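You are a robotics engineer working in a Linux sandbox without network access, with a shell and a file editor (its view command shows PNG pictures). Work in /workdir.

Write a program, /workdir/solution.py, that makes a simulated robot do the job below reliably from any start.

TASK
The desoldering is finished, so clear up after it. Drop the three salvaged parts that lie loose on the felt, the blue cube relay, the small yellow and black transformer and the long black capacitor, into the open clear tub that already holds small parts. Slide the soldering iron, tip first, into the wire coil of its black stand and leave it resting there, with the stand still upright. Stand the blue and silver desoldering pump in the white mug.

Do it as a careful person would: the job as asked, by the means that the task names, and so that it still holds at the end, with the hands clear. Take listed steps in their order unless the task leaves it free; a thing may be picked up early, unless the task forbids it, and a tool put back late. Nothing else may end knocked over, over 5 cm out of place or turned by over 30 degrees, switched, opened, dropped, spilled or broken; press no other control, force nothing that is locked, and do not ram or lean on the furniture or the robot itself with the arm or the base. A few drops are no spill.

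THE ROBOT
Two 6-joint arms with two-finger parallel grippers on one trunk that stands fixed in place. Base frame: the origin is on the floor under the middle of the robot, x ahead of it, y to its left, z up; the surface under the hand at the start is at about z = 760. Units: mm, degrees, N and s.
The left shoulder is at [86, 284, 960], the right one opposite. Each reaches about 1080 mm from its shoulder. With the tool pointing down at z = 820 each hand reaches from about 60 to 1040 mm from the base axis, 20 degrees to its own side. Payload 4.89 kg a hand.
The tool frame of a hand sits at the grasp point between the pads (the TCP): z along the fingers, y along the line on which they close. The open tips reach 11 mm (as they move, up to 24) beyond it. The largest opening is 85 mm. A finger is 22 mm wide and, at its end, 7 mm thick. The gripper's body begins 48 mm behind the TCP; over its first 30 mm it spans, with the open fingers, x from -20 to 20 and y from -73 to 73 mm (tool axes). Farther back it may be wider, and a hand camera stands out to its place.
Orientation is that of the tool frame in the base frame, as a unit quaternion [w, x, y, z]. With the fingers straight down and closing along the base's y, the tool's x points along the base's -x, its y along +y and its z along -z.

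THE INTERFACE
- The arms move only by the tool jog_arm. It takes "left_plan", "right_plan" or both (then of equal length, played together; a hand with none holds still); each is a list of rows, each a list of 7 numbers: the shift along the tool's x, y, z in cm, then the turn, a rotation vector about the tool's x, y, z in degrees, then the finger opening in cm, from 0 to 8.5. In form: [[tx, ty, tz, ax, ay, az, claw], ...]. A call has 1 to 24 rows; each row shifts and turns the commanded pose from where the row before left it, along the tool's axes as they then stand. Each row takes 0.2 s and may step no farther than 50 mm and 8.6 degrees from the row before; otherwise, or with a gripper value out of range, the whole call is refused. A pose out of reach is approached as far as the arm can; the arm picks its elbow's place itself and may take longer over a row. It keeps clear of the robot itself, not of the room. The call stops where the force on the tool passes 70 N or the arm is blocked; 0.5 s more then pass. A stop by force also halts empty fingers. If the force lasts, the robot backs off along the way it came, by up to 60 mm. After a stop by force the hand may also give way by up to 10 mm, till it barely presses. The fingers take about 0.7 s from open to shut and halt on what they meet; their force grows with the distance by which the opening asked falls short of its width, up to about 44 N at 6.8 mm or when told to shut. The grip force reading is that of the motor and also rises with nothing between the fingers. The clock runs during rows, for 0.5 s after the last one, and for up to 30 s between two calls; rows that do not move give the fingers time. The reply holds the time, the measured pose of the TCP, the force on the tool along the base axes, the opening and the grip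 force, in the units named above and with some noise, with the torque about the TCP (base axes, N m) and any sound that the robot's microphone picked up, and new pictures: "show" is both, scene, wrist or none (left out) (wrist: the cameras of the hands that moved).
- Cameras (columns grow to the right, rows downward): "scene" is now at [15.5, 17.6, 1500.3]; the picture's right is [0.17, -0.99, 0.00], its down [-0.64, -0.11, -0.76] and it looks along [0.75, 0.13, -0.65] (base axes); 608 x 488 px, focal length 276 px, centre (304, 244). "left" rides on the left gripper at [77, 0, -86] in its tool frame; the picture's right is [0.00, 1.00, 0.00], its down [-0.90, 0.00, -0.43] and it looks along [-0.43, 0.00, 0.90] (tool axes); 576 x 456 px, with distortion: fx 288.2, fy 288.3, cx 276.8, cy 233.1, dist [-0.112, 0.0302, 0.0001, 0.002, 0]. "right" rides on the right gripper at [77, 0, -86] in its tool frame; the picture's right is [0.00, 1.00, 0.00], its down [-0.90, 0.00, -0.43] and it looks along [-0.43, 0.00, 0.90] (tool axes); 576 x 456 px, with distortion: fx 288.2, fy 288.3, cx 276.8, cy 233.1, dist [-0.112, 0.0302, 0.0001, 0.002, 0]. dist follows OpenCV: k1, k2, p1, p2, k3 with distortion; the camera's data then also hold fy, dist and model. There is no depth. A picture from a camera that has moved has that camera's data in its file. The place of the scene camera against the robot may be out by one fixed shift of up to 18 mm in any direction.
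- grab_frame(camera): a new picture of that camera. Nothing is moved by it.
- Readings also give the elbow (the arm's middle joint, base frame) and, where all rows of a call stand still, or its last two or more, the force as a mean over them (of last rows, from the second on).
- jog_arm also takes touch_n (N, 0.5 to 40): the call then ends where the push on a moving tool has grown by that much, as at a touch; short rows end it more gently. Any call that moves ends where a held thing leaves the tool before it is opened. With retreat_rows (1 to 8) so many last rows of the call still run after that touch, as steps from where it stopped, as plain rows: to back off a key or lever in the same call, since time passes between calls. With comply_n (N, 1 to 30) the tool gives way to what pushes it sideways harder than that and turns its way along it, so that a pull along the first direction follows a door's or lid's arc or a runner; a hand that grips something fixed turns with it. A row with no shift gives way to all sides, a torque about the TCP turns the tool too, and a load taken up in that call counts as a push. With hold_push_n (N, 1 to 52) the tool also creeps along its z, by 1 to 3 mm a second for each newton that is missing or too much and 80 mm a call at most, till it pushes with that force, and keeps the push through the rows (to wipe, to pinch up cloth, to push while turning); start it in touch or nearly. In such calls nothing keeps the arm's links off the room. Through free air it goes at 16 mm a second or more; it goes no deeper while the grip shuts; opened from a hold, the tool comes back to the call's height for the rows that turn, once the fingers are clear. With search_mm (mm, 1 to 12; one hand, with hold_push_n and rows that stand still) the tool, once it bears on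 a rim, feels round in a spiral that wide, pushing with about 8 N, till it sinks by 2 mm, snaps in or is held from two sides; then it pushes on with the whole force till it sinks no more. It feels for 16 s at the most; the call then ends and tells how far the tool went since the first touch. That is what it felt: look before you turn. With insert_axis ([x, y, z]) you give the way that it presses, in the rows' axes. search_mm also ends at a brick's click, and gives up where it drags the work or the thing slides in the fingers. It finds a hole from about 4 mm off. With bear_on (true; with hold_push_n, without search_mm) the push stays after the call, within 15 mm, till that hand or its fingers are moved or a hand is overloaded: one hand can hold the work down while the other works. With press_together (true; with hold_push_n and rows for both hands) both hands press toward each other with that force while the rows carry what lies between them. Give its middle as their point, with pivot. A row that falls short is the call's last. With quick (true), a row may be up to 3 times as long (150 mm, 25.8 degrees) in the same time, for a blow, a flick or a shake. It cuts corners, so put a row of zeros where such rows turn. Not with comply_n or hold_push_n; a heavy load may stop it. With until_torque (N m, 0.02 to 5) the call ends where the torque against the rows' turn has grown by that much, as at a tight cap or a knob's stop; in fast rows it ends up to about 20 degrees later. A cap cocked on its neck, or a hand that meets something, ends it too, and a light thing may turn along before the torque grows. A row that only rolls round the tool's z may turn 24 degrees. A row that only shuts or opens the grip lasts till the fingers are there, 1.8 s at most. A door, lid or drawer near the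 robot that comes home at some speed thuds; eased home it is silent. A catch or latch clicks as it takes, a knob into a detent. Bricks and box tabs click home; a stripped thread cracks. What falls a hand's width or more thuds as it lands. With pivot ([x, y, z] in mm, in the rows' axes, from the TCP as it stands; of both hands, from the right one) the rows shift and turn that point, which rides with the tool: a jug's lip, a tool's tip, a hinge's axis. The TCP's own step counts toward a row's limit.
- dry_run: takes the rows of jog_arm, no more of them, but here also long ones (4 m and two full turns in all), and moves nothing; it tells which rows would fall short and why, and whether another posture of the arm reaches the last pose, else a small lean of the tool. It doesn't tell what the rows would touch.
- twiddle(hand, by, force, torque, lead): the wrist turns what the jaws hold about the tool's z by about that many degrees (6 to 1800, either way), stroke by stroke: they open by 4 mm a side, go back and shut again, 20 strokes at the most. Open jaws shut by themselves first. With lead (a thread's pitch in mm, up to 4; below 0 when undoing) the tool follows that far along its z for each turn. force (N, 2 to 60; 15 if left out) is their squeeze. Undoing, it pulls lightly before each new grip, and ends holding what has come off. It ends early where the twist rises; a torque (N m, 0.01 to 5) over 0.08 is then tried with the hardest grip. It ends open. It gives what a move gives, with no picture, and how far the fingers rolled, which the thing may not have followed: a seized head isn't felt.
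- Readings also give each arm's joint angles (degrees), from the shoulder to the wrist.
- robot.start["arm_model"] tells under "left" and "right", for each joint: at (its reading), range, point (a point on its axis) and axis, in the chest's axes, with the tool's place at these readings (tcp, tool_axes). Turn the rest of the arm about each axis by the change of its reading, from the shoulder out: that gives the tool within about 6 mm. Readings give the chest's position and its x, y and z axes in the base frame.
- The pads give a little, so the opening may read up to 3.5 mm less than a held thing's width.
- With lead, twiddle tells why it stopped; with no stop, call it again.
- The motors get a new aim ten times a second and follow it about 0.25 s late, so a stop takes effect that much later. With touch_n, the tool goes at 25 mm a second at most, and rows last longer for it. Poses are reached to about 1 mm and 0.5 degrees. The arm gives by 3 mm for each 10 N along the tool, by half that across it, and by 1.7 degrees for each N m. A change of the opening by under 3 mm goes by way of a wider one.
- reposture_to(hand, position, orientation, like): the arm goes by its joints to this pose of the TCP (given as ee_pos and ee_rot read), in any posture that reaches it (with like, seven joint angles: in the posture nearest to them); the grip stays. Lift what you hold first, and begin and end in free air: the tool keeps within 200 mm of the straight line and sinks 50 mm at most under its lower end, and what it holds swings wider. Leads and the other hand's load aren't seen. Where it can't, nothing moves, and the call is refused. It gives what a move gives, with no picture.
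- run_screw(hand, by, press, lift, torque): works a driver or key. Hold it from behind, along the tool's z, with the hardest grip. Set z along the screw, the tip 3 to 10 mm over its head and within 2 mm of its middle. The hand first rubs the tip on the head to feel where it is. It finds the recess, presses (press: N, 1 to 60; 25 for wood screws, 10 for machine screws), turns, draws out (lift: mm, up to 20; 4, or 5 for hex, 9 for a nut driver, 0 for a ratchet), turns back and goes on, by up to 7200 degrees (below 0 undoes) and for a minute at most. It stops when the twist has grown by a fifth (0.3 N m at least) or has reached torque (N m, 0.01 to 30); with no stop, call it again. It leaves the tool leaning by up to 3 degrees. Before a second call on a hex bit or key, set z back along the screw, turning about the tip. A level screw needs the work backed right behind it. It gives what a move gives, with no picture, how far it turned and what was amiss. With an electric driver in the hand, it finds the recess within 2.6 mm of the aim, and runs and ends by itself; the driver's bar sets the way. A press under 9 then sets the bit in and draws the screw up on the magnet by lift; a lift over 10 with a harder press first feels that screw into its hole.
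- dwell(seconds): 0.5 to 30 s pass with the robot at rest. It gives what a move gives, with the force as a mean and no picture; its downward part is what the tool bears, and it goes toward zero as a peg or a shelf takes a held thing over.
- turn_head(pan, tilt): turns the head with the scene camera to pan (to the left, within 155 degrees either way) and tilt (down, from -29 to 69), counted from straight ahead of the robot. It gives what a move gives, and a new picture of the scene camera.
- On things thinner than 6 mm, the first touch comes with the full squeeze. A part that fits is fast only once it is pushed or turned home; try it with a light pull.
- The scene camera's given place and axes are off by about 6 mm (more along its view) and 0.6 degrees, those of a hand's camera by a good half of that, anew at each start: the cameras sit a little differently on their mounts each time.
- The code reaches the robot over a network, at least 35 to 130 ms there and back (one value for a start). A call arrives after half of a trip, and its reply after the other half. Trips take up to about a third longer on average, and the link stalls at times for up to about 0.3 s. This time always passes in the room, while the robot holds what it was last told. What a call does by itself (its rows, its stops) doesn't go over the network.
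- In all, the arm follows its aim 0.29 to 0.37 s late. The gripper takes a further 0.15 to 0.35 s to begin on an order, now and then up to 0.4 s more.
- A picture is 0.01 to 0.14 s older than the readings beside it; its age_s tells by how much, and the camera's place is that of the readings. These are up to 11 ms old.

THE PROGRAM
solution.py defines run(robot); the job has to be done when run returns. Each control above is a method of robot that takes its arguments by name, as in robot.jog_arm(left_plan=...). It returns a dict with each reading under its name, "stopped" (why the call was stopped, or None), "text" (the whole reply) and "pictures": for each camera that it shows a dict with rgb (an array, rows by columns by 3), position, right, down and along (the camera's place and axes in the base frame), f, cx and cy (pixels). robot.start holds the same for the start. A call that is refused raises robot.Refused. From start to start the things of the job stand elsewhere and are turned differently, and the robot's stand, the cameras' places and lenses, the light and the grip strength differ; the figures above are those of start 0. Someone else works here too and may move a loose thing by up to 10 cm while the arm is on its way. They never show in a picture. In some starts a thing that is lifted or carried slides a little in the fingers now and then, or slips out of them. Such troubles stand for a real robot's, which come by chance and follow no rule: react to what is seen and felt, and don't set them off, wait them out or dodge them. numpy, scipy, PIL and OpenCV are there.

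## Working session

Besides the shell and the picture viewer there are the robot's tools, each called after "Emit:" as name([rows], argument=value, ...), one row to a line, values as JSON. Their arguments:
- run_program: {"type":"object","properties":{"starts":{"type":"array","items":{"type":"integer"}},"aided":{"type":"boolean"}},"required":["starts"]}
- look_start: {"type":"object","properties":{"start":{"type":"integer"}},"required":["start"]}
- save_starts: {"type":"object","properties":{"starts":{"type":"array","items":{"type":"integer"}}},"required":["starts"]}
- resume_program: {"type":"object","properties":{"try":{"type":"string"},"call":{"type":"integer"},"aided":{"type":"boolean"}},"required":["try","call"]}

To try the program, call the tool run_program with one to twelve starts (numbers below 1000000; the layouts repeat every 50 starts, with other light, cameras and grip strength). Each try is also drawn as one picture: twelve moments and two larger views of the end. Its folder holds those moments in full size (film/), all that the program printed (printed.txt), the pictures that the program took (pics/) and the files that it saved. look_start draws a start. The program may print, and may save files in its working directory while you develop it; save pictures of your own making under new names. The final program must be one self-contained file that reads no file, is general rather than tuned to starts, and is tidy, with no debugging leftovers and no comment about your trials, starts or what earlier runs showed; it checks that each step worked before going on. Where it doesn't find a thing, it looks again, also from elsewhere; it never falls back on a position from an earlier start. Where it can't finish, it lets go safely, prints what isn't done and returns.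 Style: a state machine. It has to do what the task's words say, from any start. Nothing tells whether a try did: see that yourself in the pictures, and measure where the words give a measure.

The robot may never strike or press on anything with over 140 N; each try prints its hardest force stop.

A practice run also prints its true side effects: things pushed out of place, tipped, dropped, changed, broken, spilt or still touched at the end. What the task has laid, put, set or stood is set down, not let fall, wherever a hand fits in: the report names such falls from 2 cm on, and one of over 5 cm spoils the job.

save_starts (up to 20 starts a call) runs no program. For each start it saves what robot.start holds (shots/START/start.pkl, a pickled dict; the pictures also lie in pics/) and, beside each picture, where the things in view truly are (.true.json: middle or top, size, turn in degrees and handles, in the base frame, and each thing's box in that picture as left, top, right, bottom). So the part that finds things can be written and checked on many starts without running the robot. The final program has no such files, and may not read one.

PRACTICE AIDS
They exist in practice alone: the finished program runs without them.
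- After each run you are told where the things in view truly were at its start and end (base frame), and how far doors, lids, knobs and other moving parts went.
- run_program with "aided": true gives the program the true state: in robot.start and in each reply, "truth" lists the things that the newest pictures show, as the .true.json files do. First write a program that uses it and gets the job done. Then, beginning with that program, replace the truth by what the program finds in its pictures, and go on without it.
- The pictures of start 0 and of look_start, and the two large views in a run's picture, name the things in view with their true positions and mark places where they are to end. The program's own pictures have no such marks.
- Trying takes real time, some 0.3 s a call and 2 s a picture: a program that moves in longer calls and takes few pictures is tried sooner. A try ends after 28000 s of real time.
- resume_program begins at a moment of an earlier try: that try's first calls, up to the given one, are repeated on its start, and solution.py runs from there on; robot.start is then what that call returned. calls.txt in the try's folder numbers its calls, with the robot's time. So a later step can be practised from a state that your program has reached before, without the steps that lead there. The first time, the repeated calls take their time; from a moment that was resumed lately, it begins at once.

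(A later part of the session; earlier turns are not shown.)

View /workdir/view/a.png

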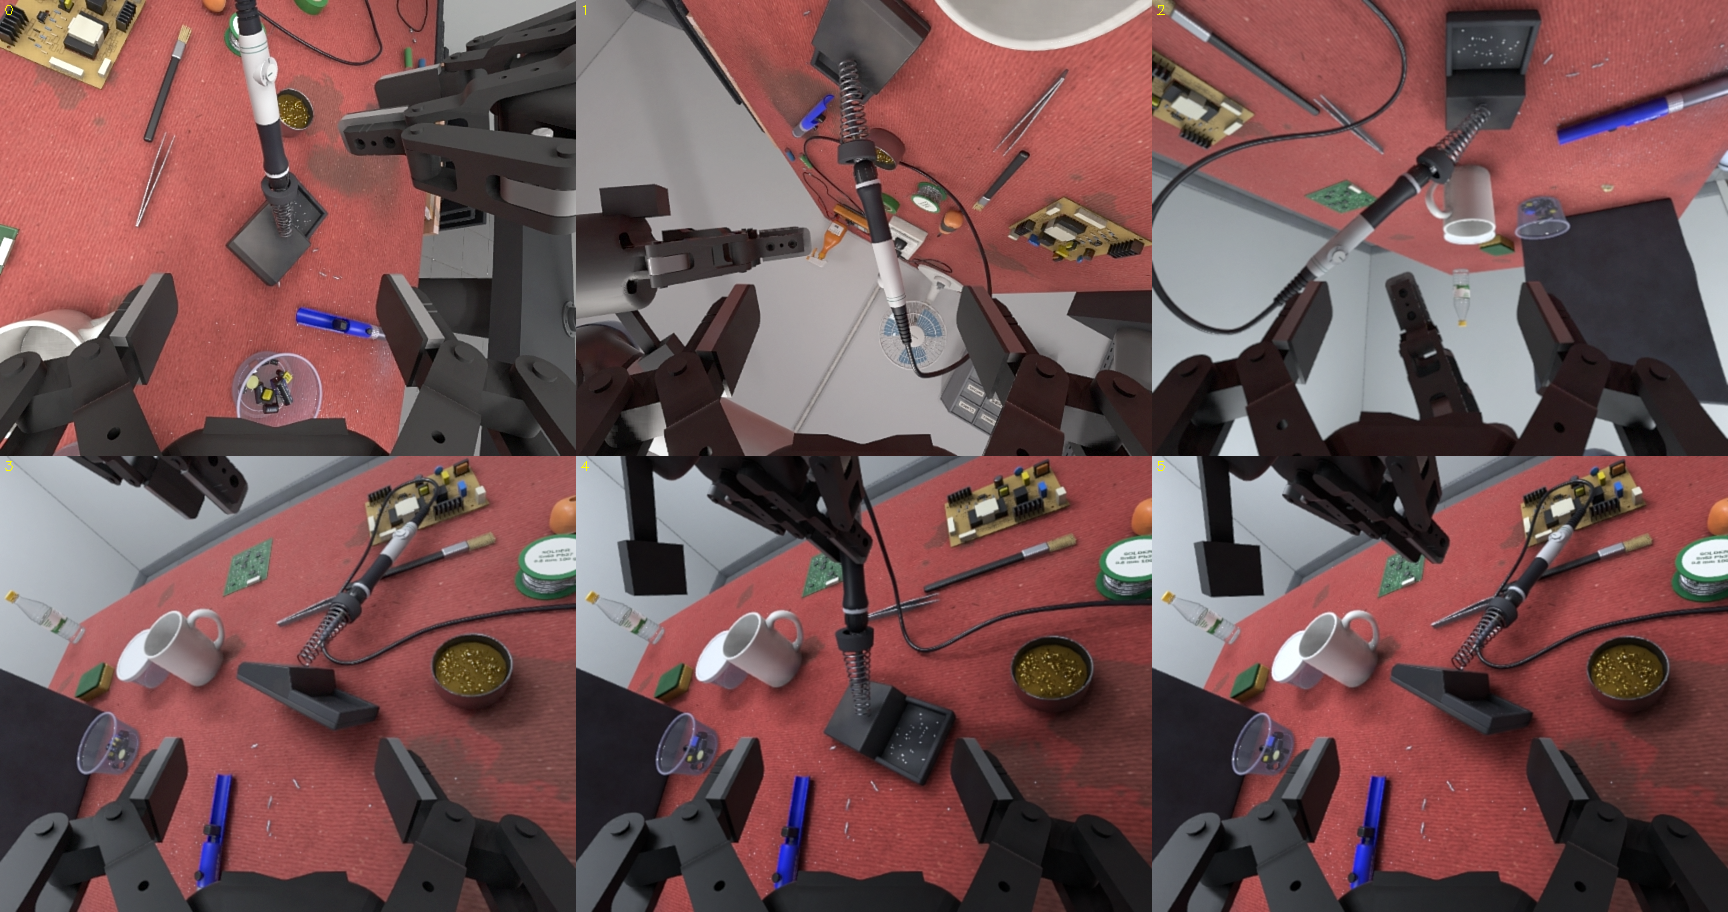

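```bash
cd /workdir; ls; wc -l src/*.py; ls runs
```

```text
dev
pics
runs
shots
solution.py
src
start0
view
  113 src/a_base.py
  143 src/b_arm.py
  153 src/c_view.py
  288 src/d_things.py
  180 src/e_robot.py
  112 src/f_bench.py
   98 src/g_chores.py
  313 src/h_job.py
 1400 total
003_start0
004_start0
004_start1
004_start6
005_start0
006_start0
007_start0
008_start0
009_start0
010_start0
011_start0
012_start0
013_start0
013_start1
014_start0
014_start2
015_start0
015_start2
016_start0
017_start1
017_start2
017_start3
017_start6
018_start2
```

```bash
cd /workdir; cat src/a_base.py src/b_arm.py
```

```text
"""Clear up after desoldering: parts into the tub, iron into its stand, pump into the mug.

The hand cameras survey the bench and are calibrated on the felt's pattern. Each thing is found
by laying a model of its shape and colours over the pictures, and is looked at again just
before it is touched. A model of the arms keeps every move clear of what was seen. Units: mm,
degrees and N.
"""
import itertools

import cv2
import numpy as np
from scipy import ndimage
from scipy.optimize import least_squares
from scipy.spatial.transform import Rotation

TABLE = 760.0
HIGH = 1185.0
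HANDS = ('left', 'right')
OTHER = dict(left='right', right='left')
SIDE = dict(left=1, right=-1)
UP = np.array([0.0, 0.0, 1.0])


class Trouble(Exception):
    """A step did not work out."""


# ---------------------------------------------------------------- geometry

def unit(v):
    v = np.asarray(v, float)
    return v / np.maximum(np.linalg.norm(v, axis=-1, keepdims=True), 1e-9)


def dot(a, b):
    return (a * b).sum(-1)


def heading(degrees):
    return np.array([np.cos(np.radians(degrees)), np.sin(np.radians(degrees)), 0.0])


def pose(position=(0, 0, 0), rotation=np.eye(3)):
    T = np.eye(4)
    T[:3, :3], T[:3, 3] = rotation, position
    return T


def shift(x=0.0, y=0.0, z=0.0):
    return pose((x, y, z))


def turn(x=0.0, y=0.0, z=0.0):
    """The pose that only turns, by this rotation vector."""
    return pose(rotation=Rotation.from_rotvec([x, y, z], degrees=True).as_matrix())


def apply(T, points):
    return np.asarray(points, float) @ T[:3, :3].T + T[:3, 3]


def inverse(T):
    return pose(-T[:3, :3].T @ T[:3, 3], T[:3, :3].T)


def yaw_of(T):
    return float(np.degrees(np.arctan2(T[1, 0], T[0, 0])))


def gap(A, B):
    """Distance and angle between two poses."""
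    cosine = (np.trace(A[:3, :3].T @ B[:3, :3]) - 1) / 2
    return np.linalg.norm(A[:3, 3] - B[:3, 3]), np.degrees(np.arccos(np.clip(cosine, -1, 1)))


def between(A, B, step=10.0, angle=3.0):
    """Poses on the straight way from A to B, with both ends."""
    distance, degrees = gap(A, B)
    t = np.linspace(0, 1, int(max(distance / step, degrees / angle)) + 2)[:, None]
    spin = Rotation.from_matrix(A[:3, :3].T @ B[:3, :3]).as_rotvec()
    T = np.tile(np.eye(4), (len(t), 1, 1))
    T[:, :3, :3] = A[:3, :3] @ Rotation.from_rotvec(spin * t).as_matrix()
    T[:, :3, 3] = A[:3, 3] + t * (B[:3, 3] - A[:3, 3])
    return T


def downward(yaw, pitch=0.0, roll=0.0):
    """Fingers down with the camera towards `yaw`; pitch swings them towards the camera's side."""
    return turn(z=yaw) @ turn(x=180) @ turn(y=pitch) @ turn(x=roll)


def ring(radius, z=0.0, count=24):
    a = np.linspace(0, 2 * np.pi, count, endpoint=False)
    return np.column_stack([radius * np.cos(a), radius * np.sin(a), np.full(count, float(z))])


def box(xs, ys, zs):
    return np.array(list(itertools.product(xs, ys, zs)), float)


def beads(a, b, radius, count):
    """Balls (x, y, z, radius) strung from a to b."""
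    return np.column_stack([np.linspace(a, b, count), np.broadcast_to(radius, count)])


def moved(T, balls):
    return np.column_stack([apply(T, balls[:, :3]), balls[:, 3]])


def floor_grid(x0, x1, y0, y1, z, step):
    X, Y = np.meshgrid(np.arange(x0, x1, step), np.arange(y0, y1, step), indexing='ij')
    return np.stack([X, Y, np.full(X.shape, z)], -1).astype(np.float32)


# ---------------------------------------------------------------- the arms and their room

def finger_reach(opening):
    """How far the fingertips stand beyond the TCP."""
    return np.sqrt(57.5 ** 2 - (opening / 2 - 5.7) ** 2) - 33.0


def finger_balls(opening):
    y, z = opening / 2 + 4, finger_reach(opening)
    return np.array([(x, s * y, z - back, 4.5) for s in (1, -1) for x in (-7, 7) for back in (4, 16)])


def hand_balls(opening):
    """The gripper behind its pads, its plug and its camera, as balls in the tool frame."""
    y, z = opening / 2, finger_reach(opening)
    half = [(6, y + 7, z - 31, 7), (-6, y + 7, z - 31, 7), (0, y + 17, z - 47, 15), (8, y / 2 + 8, -48, 12),
            (-8, y / 2 + 8, -48, 12), (7, y / 2 + 32, -48, 14), (-7, y / 2 + 32, -48, 14), (0, 50, -68, 19),
            (0, 22, -84, 28)]
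    middle = [(0, 0, -108, 40), (0, 0, -138, 42), (-36, 0, -97, 23), (-36, 0, -121, 23),
              (78, 0, -95, 25), (52, 0, -112, 24)]
    return np.array(half + [(a, -b, c, r) for a, b, c, r in half] + middle, float)


class Arm:
    """Kinematics of one arm; the right one is the mirror image of the left."""
    FOOT = np.array([60.0, 420.0, 960.0])
    UPPER, FORE, INSET, WRIST, TOOL = 425.0, 392.0, 134.0, 100.0, 242.0
    LOW = np.array([-110, -70, 14, -55, 22, -168])
    HIGH = np.array([110, 100, 150, 255, 158, 168])

    def __init__(self, hand):
        self.mirror = np.array([1.0, 1.0 if hand == 'left' else -1.0, 1.0])

    @staticmethod
    def plane(azimuth):
        c, s = np.cos(azimuth), np.sin(azimuth)
        return np.stack([c, s, 0 * c], -1), np.stack([-s, c, 0 * c], -1)

    def joints(self, T):
        """Joint angles for tool poses; NaN where a pose is out of reach."""
        x, z = T[..., :3, 0] * self.mirror, T[..., :3, 2] * self.mirror
        wrist = T[..., :3, 3] * self.mirror - self.TOOL * z - self.FOOT
        with np.errstate(invalid='ignore'):
            azimuth = (np.arctan2(wrist[..., 1], wrist[..., 0])
                       + np.arcsin(self.INSET / np.hypot(wrist[..., 0], wrist[..., 1])))
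            ahead, out = self.plane(azimuth)
            link = unit(np.cross(z, out))
            end = wrist - self.WRIST * link
            u, v = dot(end, ahead), end[..., 2]
            elbow = np.arccos((u * u + v * v - self.UPPER ** 2 - self.FORE ** 2) / (2 * self.UPPER * self.FORE))
            shoulder = np.arctan2(u, v) - np.arctan2(self.FORE * np.sin(elbow),
                                                     self.UPPER + self.FORE * np.cos(elbow))
            bend = shoulder + elbow - np.arctan2(dot(link, ahead), link[..., 2]) + np.pi / 2
            q = np.degrees(np.stack([-azimuth, shoulder, elbow, bend, np.arccos(np.clip(-dot(z, out), -1, 1)),
                                     np.arctan2(dot(np.cross(link, x), z), -dot(link, x))], -1))
            q[..., 3] = (q[..., 3] + 76) % 360 - 76
        return q

    def slack(self, q):
        """Degrees left to the nearest joint limit."""
        return np.nan_to_num(np.minimum(q - self.LOW, self.HIGH - q).min(-1), nan=-99.0)

    def forward(self, q):
        """Tool poses and the balls of the arm's links for rows of joint angles."""
        q = np.radians(q)
        ahead, out = self.plane(-q[:, 0])

        def along(angle):
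            return np.sin(angle)[:, None] * ahead + np.cos(angle)[:, None] * UP

        elbow = self.FOOT + self.UPPER * along(q[:, 1])
        end = elbow + self.FORE * along(q[:, 1] + q[:, 2])
        link = along(q[:, 1] + q[:, 2] - q[:, 3] + np.pi / 2)
        wrist = end - self.INSET * out + self.WRIST * link
        z = -np.cos(q[:, 4:5]) * out + np.sin(q[:, 4:5]) * np.cross(out, link)
        x = -np.cos(q[:, 5:]) * link + np.sin(q[:, 5:]) * np.cross(z, link)
        T = np.tile(np.eye(4), (len(q), 1, 1))
        T[:, :3, 0], T[:, :3, 2] = x * self.mirror, z * self.mirror
        T[:, :3, 1] = np.cross(T[:, :3, 2], T[:, :3, 0])
        T[:, :3, 3] = (wrist + self.TOOL * z) * self.mirror
        bones = [(self.FOOT - 138 * out, elbow - 138 * out, 58, 7), (elbow - 170 * out, elbow + 20 * out, 62, 3),
                 (elbow - 7 * out, end - 7 * out, 45, 10), (end + 28 * out, end - 130 * out, 45, 5),
                 (wrist - 130 * link, wrist + 5 * link, 45, 4), (wrist - 30 * z, wrist + 80 * z, 44, 4)]
        centres = np.concatenate([np.linspace(a, b, n, axis=1) for a, b, _, n in bones], 1) * self.mirror
        radii = np.concatenate([np.full(n, r) for _, _, r, n in bones])
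        return T, np.dstack([centres, np.broadcast_to(radii, centres.shape[:2])])


class Room:
    """What the arms must keep clear of: a height map of the bench, and balls for known things."""
    X0, X1, Y0, Y1, CELL, TALLEST = 200.0, 1240.0, -900.0, 900.0, 8.0, 392.0

    def __init__(self):
        self.field = None
        self.things = {}

    def carve(self, views):
        """Wherever a camera sees felt, the way to it is free; all else on the bench may be solid."""
        self.cells = floor_grid(self.X0, self.X1, self.Y0, self.Y1, TABLE, self.CELL)
        self.height = np.full(self.cells.shape[:2], self.TALLEST)
        for level in np.arange(232.0, -1, -self.CELL):
            for view in views:
                self.height[view.sample(view.bare, self.cells + level * UP) > 0.9] = level
        felt = (from_above(views, [view.bare for view in views], self.cells)[0] > 0.8).sum((1, 2))
        bench = np.flatnonzero(felt > 0.35 * felt.max())
        self.height[:bench[0] + 2] = self.height[bench[-1] - 1:] = 0
        unknown = self.height == self.TALLEST
        self.height[unknown] = 64
        tall = ndimage.binary_opening(unknown, np.ones((5, 5)))
        self.height[ndimage.binary_dilation(tall, np.ones((5, 5)))] = self.TALLEST
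        self.measure(self.things.values())

    def put(self, name, balls):
        """Let balls stand for a thing."""
        self.things[name] = balls
        self.measure([balls])

    def measure(self, things):
        """The distance from each place to the height map, once the blur of these things is taken out of it."""
        for x, y, z, radius in itertools.chain(*things):
            near = np.hypot(self.cells[..., 0] - x, self.cells[..., 1] - y) < radius + 12 + (z - TABLE) / 4
            self.height[near & (self.height < self.TALLEST)] = 0
        levels = np.arange(0.0, self.TALLEST + 200, self.CELL)
        free = (levels > self.height[..., None] - self.CELL) | (self.height[..., None] < 24)
        self.field = (ndimage.distance_transform_edt(free) * self.CELL - self.CELL / 2).astype(np.float32)

    def clearance(self, balls, others=(), ignore=()):
        """The free space around each of these balls."""
        centres = balls[..., :3]
        if self.field is None:
            room = centres[..., 2] - TABLE - self.TALLEST
            room[centres[..., 0] < self.X0] = 200.0
        else:
            index = (centres - (self.X0, self.Y0, TABLE)) / self.CELL
            room = ndimage.map_coordinates(self.field, np.moveaxis(index, -1, 0), order=1, mode='nearest')
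        solid = [b for name, b in self.things.items() if name not in ignore] + list(others)
        if solid:
            solid = np.concatenate(solid)
            square = dot(centres, centres)[..., None] + dot(solid[:, :3], solid[:, :3]) - 2 * centres @ solid[:, :3].T
            room = np.minimum(room, (np.sqrt(np.maximum(square, 0)) - solid[:, 3]).min(-1))
        return room - balls[..., 3]
```

```bash
cd /workdir; cat src/c_view.py src/d_things.py
```

```text
# ---------------------------------------------------------------- pictures

FELT = np.array([150.0, 69.0, 67.0], np.float32)


def ramp(x, low, high):
    """0 at `low`, 1 at `high`, straight between them."""
    return np.clip((x - low) / (high - low), 0, 1).astype(np.float32)


def given_place(picture):
    u, _, v = np.linalg.svd(np.column_stack([picture['right'], picture['down'], picture['along']]))
    return pose(picture['position'], u @ v)


class View:
    """A picture of a hand camera, with its lens, its place and what colour each pixel has."""

    def __init__(self, picture, hand, tool, opening, mount):
        self.rgb, self.hand, self.tool, self.opening = picture['rgb'], hand, tool, opening
        self.focal = np.array([picture['f'], picture.get('fy', picture['f'])])
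        self.centre = np.array([picture['cx'], picture['cy']])
        self.lens = np.array(picture.get('dist', np.zeros(5)), float)
        self.correct(mount)
        self.classify()

    def correct(self, mount):
        """Take the camera to sit at this pose in the tool's frame."""
        self.place = self.tool @ mount
        self.eye = self.place[:3, 3]

    def distort(self, x, y):
        k1, k2, p1, p2, k3 = self.lens
        r = x * x + y * y
        gain = 1 + r * (k1 + r * (k2 + r * k3))
        return x * gain + 2 * p1 * x * y + p2 * (r + 2 * x * x), y * gain + p1 * (r + 2 * y * y) + 2 * p2 * x * y

    def project(self, points):
        q = (points - self.eye) @ self.place[:3, :3]
        depth = np.maximum(q[..., 2], 1e-3)
        x, y = self.distort(np.clip(q[..., 0] / depth, -2, 2), np.clip(q[..., 1] / depth, -2, 2))
        return np.stack([x, y], -1) * self.focal + self.centre

    def on_plane(self, pixels, z):
        """Where these pixels' rays meet the height z."""
        goal = (np.asarray(pixels, float) - self.centre) / self.focal
        x, y = goal[..., 0], goal[..., 1]
        for _ in range(8):
            a, b = self.distort(x, y)
            x, y = x + goal[..., 0] - a, y + goal[..., 1] - b
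        ray = np.stack([x, y, np.ones_like(x)], -1) @ self.place[:3, :3].T
        return self.eye + ray * ((z - self.eye[2]) / ray[..., 2])[..., None]

    def sample(self, image, points):
        """The image's values where a grid of points shows in it; 0 outside."""
        return cv2.remap(image, self.project(points).astype(np.float32), None, cv2.INTER_LINEAR)

    def outline(self, solids):
        """The pixels that these convex solids cover."""
        mask = np.zeros(self.rgb.shape[:2], np.uint8)
        for points in solids:
            cv2.fillConvexPoly(mask, cv2.convexHull(self.project(points).round().astype(np.int32)), 1)
        return mask

    def unhidden(self):
        """1 where the hand's own fingers are not in the way."""
        y, z = self.opening / 2, finger_reach(self.opening)
        fingers = []
        for s in (1, -1):
            fingers += [box((-12, 12), (s * y, s * (y + 8)), (z, z - 38)),
                        np.vstack([box((-12, 12), (s * (y + 2), s * (y + 13)), [z - 35]),
                                   box((-18, 18), (s * (y + 2), s * (y + 31)), [z - 49]),
                                   box((-18, 18), (s * 6, s * 70), [-70])])]
        hidden = cv2.dilate(self.outline([apply(self.tool, f) for f in fingers]), np.ones((7, 7), np.uint8))
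        hidden[int(0.89 * len(hidden)):] = 1
        return 1 - hidden.astype(np.float32)

    def classify(self):
        """Grade each pixel for each colour, with the felt as the reference for light and cast."""
        self.seen = self.unhidden()
        rgb = cv2.GaussianBlur(self.rgb.astype(np.float32), (0, 0), 0.6) + 1
        red = (rgb[..., 0] > 1.7 * rgb[..., 1:].max(-1)) & (rgb[..., 0] > 50)
        if red.sum() > 2000:
            rgb *= FELT / np.median(rgb[red], 0)
        r, g, b = np.moveaxis(rgb, -1, 0)
        redness = (r - (g + b) / 2) / (r + (g + b) / 2 + 6)
        amber = (g - b) / (g + 20)
        blue = ramp((b - np.maximum(r, g)) / (b + 20), 0.1, 0.3)
        yellow = ramp(amber, 0.12, 0.3) * ramp(g / r, 0.55, 0.7) * ramp(g / r, 1.2, 1.05)
        green = ramp((g - r) / (g + 20), 0.1, 0.22)
        plain = (1 - ramp(redness, 0.1, 0.24)) * (1 - blue) * (1 - yellow) * (1 - green)
        felt = ramp(redness, 0.08, 0.18) * ramp(amber, 0.3, 0.15) * ramp(amber, -0.3, -0.15)
        self.colours = dict(felt=felt, blue=blue, yellow=yellow, grey=plain, white=plain * ramp(g, 85, 125),
                            black=plain * ramp(g, 115, 85), coal=plain * ramp(g, 150, 120),
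                            amber=np.maximum(yellow, plain * ramp(g, 115, 85)), any=1 - felt,
                            ink=np.maximum(plain, ramp(rgb.max(-1), 58, 42)))
        self.light = np.log(b + 10)
        bare = ((felt > 0.5) & (r - np.maximum(g, b) > 16)).astype(np.uint8)
        bare = cv2.morphologyEx(bare, cv2.MORPH_CLOSE, np.ones((2, 2), np.uint8))
        _, parts, stats, _ = cv2.connectedComponentsWithStats(cv2.erode(bare, np.ones((3, 3), np.uint8)))
        self.bare = ((parts > 0) & (stats[parts, cv2.CC_STAT_AREA] > 400)) * self.seen


def felt_matches(views, step=1.25, half=16, reach=12):
    """Rows (view, pixel, other view, pixel) of spots of felt that show in two views."""
    grid = floor_grid(380, 1020, -520, 520, TABLE, step)
    layers = []
    for view in views:
        shade = view.sample(np.log(view.rgb[..., :2].sum(-1, dtype=np.float32) + 20), grid)
        mask = (view.sample(cv2.morphologyEx(view.bare, cv2.MORPH_CLOSE, np.ones((7, 7))), grid) > 0.99)
        mask = mask.astype(np.float32)
        fine, coarse = (cv2.GaussianBlur(shade * mask, (0, 0), s) / (cv2.GaussianBlur(mask, (0, 0), s) + 1e-4)
                        for s in (1.2, 5.0))
        layers.append(((fine - coarse) * mask, cv2.blur(mask, (2 * half + 1,) * 2) > 0.98))
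    wide, rows = half + reach, []
    lattice = np.zeros(grid.shape[:2], bool)
    lattice[wide:-wide:20, wide:-wide:20] = True
    for (i, (a, a_whole)), (j, (b, b_whole)) in itertools.combinations(enumerate(layers), 2):
        spots = np.argwhere(lattice & a_whole & b_whole)
        for r, c in spots[::len(spots) // 90 + 1]:
            match = cv2.matchTemplate(b[r - wide:r + wide + 1, c - wide:c + wide + 1],
                                      a[r - half:r + half + 1, c - half:c + half + 1], cv2.TM_CCOEFF_NORMED)
            _, best, _, (x, y) = cv2.minMaxLoc(match)
            if best > 0.55 and 0 < min(x, y) and max(x, y) < 2 * reach:
                vertex = [(p - n) / (2 * (p - 2 * m + n) - 1e-9) for p, m, n in
                          (match[y - 1:y + 2, x], match[y, x - 1:x + 2])]
                offset = step * np.array([y - reach + vertex[0], x - reach + vertex[1], 0])
                rows.append((i, *views[i].project(grid[r, c]), j, *views[j].project(grid[r, c] + offset)))
    return np.array(rows).reshape(-1, 6)


def calibrate(views, mounts):
    """Better mounts for the cameras: those with which all views agree on the felt's pattern."""
    rows = felt_matches(views)
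    spread = np.array([3, 3, 4, 0.4, 0.4, 0.4] * 2 + [0.5])

    def corrected(x):
        return {hand: mounts[hand] @ shift(*c[:3]) @ turn(*c[3:]) for hand, c in zip(HANDS, (x[:6], x[6:12]))}

    def misfit(x):
        ends, trial = np.zeros((2, len(rows), 3)), corrected(x)
        for k, view in enumerate(views):
            view.correct(trial[view.hand])
            for side in (0, 1):
                mine = rows[:, 3 * side] == k
                ends[side, mine] = view.on_plane(rows[mine, 3 * side + 1:3 * side + 3], TABLE + x[12])
        error = (ends[0] - ends[1])[:, :2]
        return np.r_[(error / (1 + dot(error, error) / 4)[:, None] ** 0.4).ravel(), x / spread]

    x = least_squares(misfit, np.zeros(13), x_scale=spread, max_nfev=15).x
    misfit(x)
    return corrected(x)

# ---------------------------------------------------------------- finding things

def climb(score, steps, rounds=5):
    """The offsets from zero that maximise a score, by ever finer trial steps along each axis."""
    x = np.zeros(len(steps))
    best = score(x)
    for fineness in 0.5 ** np.arange(rounds):
        for _ in range(10):
            start = x
            for move in np.diag(steps) * fineness:
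                for trial in (x + move, x - move):
                    if (value := score(trial)) > best:
                        x, best = trial, value
                        break
            if x is start:
                break
            if (value := score(2 * x - start)) > best:
                x, best = 2 * x - start, value
    return x


def from_above(views, images, grid):
    """One map of the bench from these views' images, and where it is known."""
    total, weight = 0, 1e-9
    for view, image in zip(views, images):
        pixels = view.project(grid).astype(np.float32)
        sharpness = (300.0 / np.linalg.norm(grid - view.eye, axis=-1)) ** 2
        share = cv2.remap(view.seen, pixels, None, cv2.INTER_LINEAR) * sharpness
        total = total + np.atleast_3d(cv2.remap(image, pixels, None, cv2.INTER_LINEAR)) * share[..., None]
        weight = weight + share
    return (total / weight[..., None]).astype(np.float32), weight > 0.01


def around(point, reach):
    return point[0] - reach, point[0] + reach, point[1] - reach, point[1] + reach


def rod(*profile):
    """Pieces of a round thing along x, from rows (from, to, radius there, radius here, colour)."""
    return [(np.vstack([ring(r0, a, 16), ring(r1, b, 16)])[:, [2, 0, 1]], colour) for a, b, r0, r1, colour in profile]


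class Shape:
    """What is known of a thing's looks, and of the room it takes."""

    def showing(self, views, T, count=3):
        """The views that show a thing at T best."""
        def worth(view):
            points = apply(T, self.corners)
            share = view.sample(view.seen, points[None]).mean()
            return share ** 3 / np.linalg.norm(points.mean(0) - view.eye) if share > self.enough else 0
        return sorted((v for v in views if worth(v)), key=worth, reverse=True)[:count]


class Solid(Shape):
    """A thing's shape as convex pieces of known colour, to be laid over the pictures."""
    least, enough = 0.3, 0.35

    def __init__(self, name, pieces, balls, rest, level, anchor, symmetry=360, plan=None):
        self.name, self.pieces = name, pieces
        self.balls = self.footing = np.array(balls, float)
        self.rest, self.level, self.anchor, self.symmetry = rest, level, anchor, symmetry
        self.corners = np.vstack([p for p, _ in pieces])
        self.middle = (self.corners.min(0) + self.corners.max(0)) / 2
        self.length = np.ptp(self.corners, axis=0).max()
        self.probes = self.footprint(pieces[:plan])

    def footprint(self, pieces):
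        """For each colour, points that have it when the thing lies on the felt and is seen from above."""
        labels = np.zeros((600, 600), np.uint8)
        names = ['felt'] + sorted({colour for _, colour in pieces})
        for points, colour in pieces:
            cv2.fillConvexPoly(labels, cv2.convexHull((points[:, :2] + 300).round().astype(np.int32)),
                               names.index(colour))
        away = ndimage.distance_transform_edt(labels == 0)
        areas = [(away > 5) & (away < 9)] + [labels == k for k in range(1, len(names))]
        spots = [np.argwhere(area)[:, ::-1] - 300.0 for area in areas]
        spots[0] = spots[0][np.argsort(np.arctan2(*spots[0].T))]
        return {name: s[np.linspace(0, len(s) - 1, 48).astype(int)] for name, s in zip(names, spots)}

    def loneliness(self, sectors):
        """How free the thing lies, from the felt's share around it; small things must lie free all round."""
        return sectors.mean(-1) * (0.25 + 0.75 * sectors.min(-1) if self.length < 50 else 1)

    def candidates(self, views, area):
        """The likeliest poses on the felt inside an area (x0, x1, y0, y1), best first."""
        step, names = 2.0, list(self.probes)
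        pad = self.length + 12
        grid = floor_grid(area[0] - pad, area[1] + pad, area[2] - pad, area[3] + pad, TABLE + self.level, step)
        maps, known = from_above(views, [np.dstack([v.colours[n] for n in names]) for v in views], grid)
        maps[~known] = 0.45
        colour, point = self.anchor
        stride, edge = (1 if self.length < 50 else 2), int(pad / step)
        seeds = np.zeros(known.shape, bool)
        seeds[edge:-edge:stride, edge:-edge:stride] = True
        seeds = np.argwhere(seeds & known & (maps[..., names.index(colour)] > 0.3))
        found = []
        for yaw in np.arange(0, self.symmetry, min(15.0, 900 / self.length)):
            spin, score = turn(z=yaw)[:2, :2], 1.0
            for k, name in enumerate(names):
                offsets = np.round((self.probes[name] - point) @ spin.T / step).astype(int)
                grades = maps[seeds[:, :1] + offsets[:, 0], seeds[:, 1:] + offsets[:, 1], k]
                score = score * (0.05 + (grades.mean(1) if k else self.loneliness(grades.reshape(-1, 16, 3).mean(2))))
            found += [(score[i], yaw, *grid[tuple(seeds[i])][:2]) for i in np.argsort(-score)[:150]]
        chosen = []
        for score, yaw, x, y in sorted(found, reverse=True):
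            T = shift(x, y, TABLE + self.rest) @ turn(z=yaw) @ shift(-point[0], -point[1])
            if len(chosen) == 4 or score < 0.4 * max(found)[0]:
                break
            if all(self.apart(T, other) for other in chosen):
                chosen.append(T)
        return chosen

    def apart(self, A, B):
        distance = np.linalg.norm(apply(A, self.middle) - apply(B, self.middle))
        return distance > max(20, self.length / 3) or (self.symmetry == 360 and gap(A, B)[1] > 45)

    def overlay(self, view, T):
        """A function that paints the pieces at a pose near T, and the colour grades under that canvas."""
        pixels = view.project(apply(T, self.corners))
        size = np.array(view.seen.shape[::-1])
        low = np.clip(pixels.min(0) - 30, 0, size - 2).astype(int)
        high = np.clip(pixels.max(0) + 30, low + 2, size).astype(int)
        zoom = int(np.clip(np.sqrt(150000 / np.prod(high - low)), 1, 4))

        def cut(image):
            return cv2.resize(image[low[1]:high[1], low[0]:high[0]], None, fx=zoom, fy=zoom)

        names = sorted({colour for _, colour in self.pieces})
        splits = np.cumsum([len(p) for p, _ in self.pieces])[:-1]
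        centres = np.array([p.mean(0) for p, _ in self.pieces])
        seen = cut(view.seen)

        def paint(T):
            canvas = np.zeros(seen.shape, np.uint8)
            corners = ((view.project(apply(T, self.corners)) - low + 0.5) * zoom - 0.5) * 16
            corners = np.split(corners.round().astype(np.int32), splits)
            for k in np.argsort(-np.linalg.norm(apply(T, centres) - view.eye, axis=1)):
                cv2.fillConvexPoly(canvas, cv2.convexHull(corners[k]), 1 + names.index(self.pieces[k][1]), shift=4)
            return canvas

        return paint, seen, [cut(view.colours[n]) for n in ['felt'] + names], zoom

    def fit(self, views, T, place=None, steps=None, stiffness=0.0):
        """The pose near T that covers the thing best; `place` turns offsets into poses."""
        if place is None:
            def place(x):
                return shift(x[0], x[1]) @ T @ shift(*self.middle) @ turn(z=x[2]) @ shift(*-self.middle)
            steps = (2, 2, 300 / self.length)
        layers = []
        for view in views:
            paint, seen, grades, zoom = self.overlay(view, T)
            layers.append((paint, [(2 * grade - 1) * seen / zoom ** 2 for grade in grades[1:]]))

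        def score(x):
            total, U = -np.sum(stiffness * x * x), place(x)
            for paint, gains in layers:
                canvas = paint(U)
                for k, gain in enumerate(gains):
                    mask = cv2.compare(canvas, k + 1, cv2.CMP_EQ)
                    total += cv2.mean(gain, mask)[0] * cv2.countNonZero(mask)
            return total

        return place(climb(score, steps))

    def fit_free(self, views, T, station, stiffness=(0.1, 0.1, 0.1, 0.1, 0.1)):
        """The same for a long tool that is off the felt: it may shift, and turn about a station on its axis."""
        def place(x):
            return T @ shift(station) @ shift(*x[:3]) @ turn(0, *x[3:]) @ shift(-station)
        return self.fit(views, T, place, (2, 1, 1, 1.5, 1), np.array(stiffness))

    def quality(self, views, T, alone=True):
        """From 0 to 1: how well the worst of the colours agrees, and whether felt lies around."""
        hits, areas, around = 0, 0, []
        for view in views:
            paint, seen, grades, zoom = self.overlay(view, T)
            canvas = paint(T)
            masks = [canvas == k for k in range(1, len(grades))]
            hits = hits + np.array([(grade * seen)[mask].sum() for grade, mask in zip(grades[1:], masks)]) / zoom ** 2
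            areas = areas + np.array([seen[mask].sum() for mask in masks]) / zoom ** 2
            away = cv2.distanceTransform((canvas == 0).astype(np.uint8), cv2.DIST_L2, 3) / zoom
            halo = (away > 2) & (away < 6)
            if halo.any():
                spots = np.argwhere(halo)
                sector = (np.arctan2(*(spots - spots.mean(0)).T) * 8 / np.pi % 16).astype(int) % 16
                felt, known = (np.bincount(sector, w[halo], 16) for w in (grades[0] * seen, seen))
                around.append(self.loneliness((felt + 1) / (known + 1)))
        return float(np.min(hits / (areas + 5)) * (np.mean(around or 0) if alone else 1))

    def find(self, views, area, allowed=lambda T: True):
        """The best (quality, pose) in the area."""
        results = [(0.0, None)]
        for T in filter(allowed, self.candidates(views, area)):
            best = self.showing(views, T)
            if best:
                T = self.fit(best, T)
                results.append((self.quality(best, T), T))
        return max(results, key=lambda r: r[0])

    def track(self, views, T):
        """The best (quality, pose) close to T."""
        views = self.showing(views, T)
        if not views:
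            return 0.0, None
        T = self.fit(views, T)
        return self.quality(views, T), T


class Vessel(Shape):
    """An open round vessel, known by its light rim and by the colour inside it."""
    enough = 0.55

    def __init__(self, name, radius, height, lip, inside, least, balls):
        self.name, self.radius, self.height = name, radius, height
        self.lip, self.inside, self.least = lip, inside, least
        self.balls, self.middle = np.array(balls, float), np.array([0, 0, height / 2])
        self.corners, self.footing = ring(radius, height), np.array([[0, 0, 0, radius - 2]])

    def find(self, views, area, allowed=lambda T: True):
        """The best (quality, pose) in the area."""
        step = 1.0 if area[1] - area[0] < 300 else 2.0
        edge = int(self.radius / step) + 8
        pad = edge * step
        grid = floor_grid(area[0] - pad, area[1] + pad, area[2] - pad, area[3] + pad, TABLE + self.height, step)
        angles = np.linspace(0, 2 * np.pi, 48, endpoint=False)
        total, count = 0, 0
        for view in views:
            pixels = view.project(grid).astype(np.float32)
            light, seen, inside = (cv2.remap(image, pixels, None, cv2.INTER_LINEAR)
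                                   for image in (view.light, view.seen, view.colours[self.inside]))
            for angle in angles:
                def at(image, radius):
                    r, c = (edge + int(round(radius * f(angle) / step)) for f in (np.cos, np.sin))
                    return image[r:len(image) - 2 * edge + r, c:image.shape[1] - 2 * edge + c]
                sides = np.maximum(at(light, self.radius - self.lip) + 0.05 * (self.inside == 'felt'),
                                   at(light, self.radius + self.lip) + 0.1) - 0.1
                visible = at(seen, self.radius + self.lip) * at(seen, self.radius - self.lip)
                ridge = ramp(at(light, self.radius) - sides, 0.05, 0.4)
                total = total + visible * ridge * (0.3 + 0.7 * at(inside, self.radius - self.lip - 2))
                count = count + visible
        score = cv2.GaussianBlur(total / (count + 12), (0, 0), 0.7)
        r, c = np.unravel_index(np.argmax(score), score.shape)
        T = shift(*grid[r + edge, c + edge, :2], TABLE)
        return (float(score[r, c]), T) if allowed(T) and self.showing(views, T) else (0.0, None)

    def track(self, views, T):
        """The best (quality, pose) close to T."""
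        return self.find(views, around(T[:3, 3], 12))


def wall(radii, heights, size, count):
    """Balls that stand for the wall of a round vessel."""
    return np.vstack([np.column_stack([ring(r, z, count), np.full(count, size)]) for r, z in zip(radii, heights)])


RELAY = Solid('relay', [(box((-7.8, 7.8), (-7.6, 7.6), (0, 15)), 'blue')], [(0, 0, 7, 10)],
              rest=0, level=11, anchor=('blue', (0, 0)), symmetry=90)
TRANSFORMER = Solid('transformer', [(box((-8, 8), (-3.5, 3.5), (1, 14)), 'amber'),
                                    (box((-6, 6), (3.5, 6.5), (3, 12)), 'yellow'),
                                    (box((-6, 6), (-6.5, -3.5), (3, 12)), 'yellow')], [(0, 0, 7, 10)],
                    rest=0, level=10, anchor=('amber', (0, 0)), symmetry=180)
CAPACITOR = Solid('capacitor', rod((-16.5, 16.5, 6.3, 6.3, 'ink')), beads((-11, 0, 0), (11, 0, 0), 7, 3),
                  rest=6.3, level=7, anchor=('ink', (0, 0)), symmetry=180)
IRON = Solid('iron', rod((0, 12, 0.7, 2, 'grey'), (12, 59, 4, 3.7, 'grey'), (59, 68, 6.5, 6.5, 'grey'),
                         (68, 86, 8.5, 10, 'black'), (86, 90, 11.3, 11.3, 'white'), (90, 104, 11, 9, 'black'),
                         (104, 142.5, 9, 9.4, 'black'), (142.5, 185, 9.6, 9.6, 'white'),
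                         (185, 206.5, 9.6, 7.7, 'white'), (206.5, 244, 6.3, 4, 'black')),
             np.vstack([beads((4, 0, 0), (56, 0, 0), 5, 6), beads((72, 0, 0), (236, 0, 0), 11, 12)]),
             rest=11.3, level=13, anchor=('white', (172, 0)))
PUMP = Solid('pump', rod((0, 10, 1.7, 2.7, 'grey'), (10, 87, 9.6, 10, 'grey'), (87, 132, 10.5, 10.5, 'blue'),
                         (132, 156, 10, 10, 'any'), (156, 207, 10, 10, 'blue')),
             np.vstack([[(4, 0, 0, 4)], beads((20, 0, 0), (198, 0, 0), 11, 14)]),
             rest=10.5, level=12, anchor=('blue', (118, 0)))
# The coil's frame in the stand's: the origin in the mouth, x out of it along the coil.
COIL = shift(-12.5, 54.4, 107.5) @ turn(z=90) @ turn(y=-52)
STAND = Solid('stand', [(box((0, 67.5), (-39, 39), (0, 14)), 'coal'),
                        (np.vstack([box((-67.5, 4), (-39, 39), [0]), box([2], (-38.3, 38.3), [35]),
                                    box([-66.5], (-38.3, 38.3), [18])]), 'coal')]
              + [(apply(COIL, p), colour) for p, colour in rod((-16, 0, 15.5, 17.5, 'black'))],
              [(x, y, 8, 26) for x in (-46, 0, 46) for y in (-18, 18)]
              + list(moved(COIL, beads((-75, 0, 0), (-8, 0, 0), np.linspace(10, 19, 5), 5))),
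              rest=0, level=18, anchor=('coal', (0, 0)), plan=2)
TUB = Vessel('tub', 50.3, 56, 4.0, 'felt', 0.12, wall((50, 48, 46), (52, 36, 20), 4, 36))
MUG = Vessel('mug', 37.0, 95, 4.5, 'grey', 0.2,
             np.vstack([wall((36,) * 4, (90, 68, 46, 24), 6, 20), wall((62, 62), (66, 40), 16, 16)]))
PARTS = (RELAY, TRANSFORMER, CAPACITOR)
BENCH = (380, 1020, -480, 520)
```

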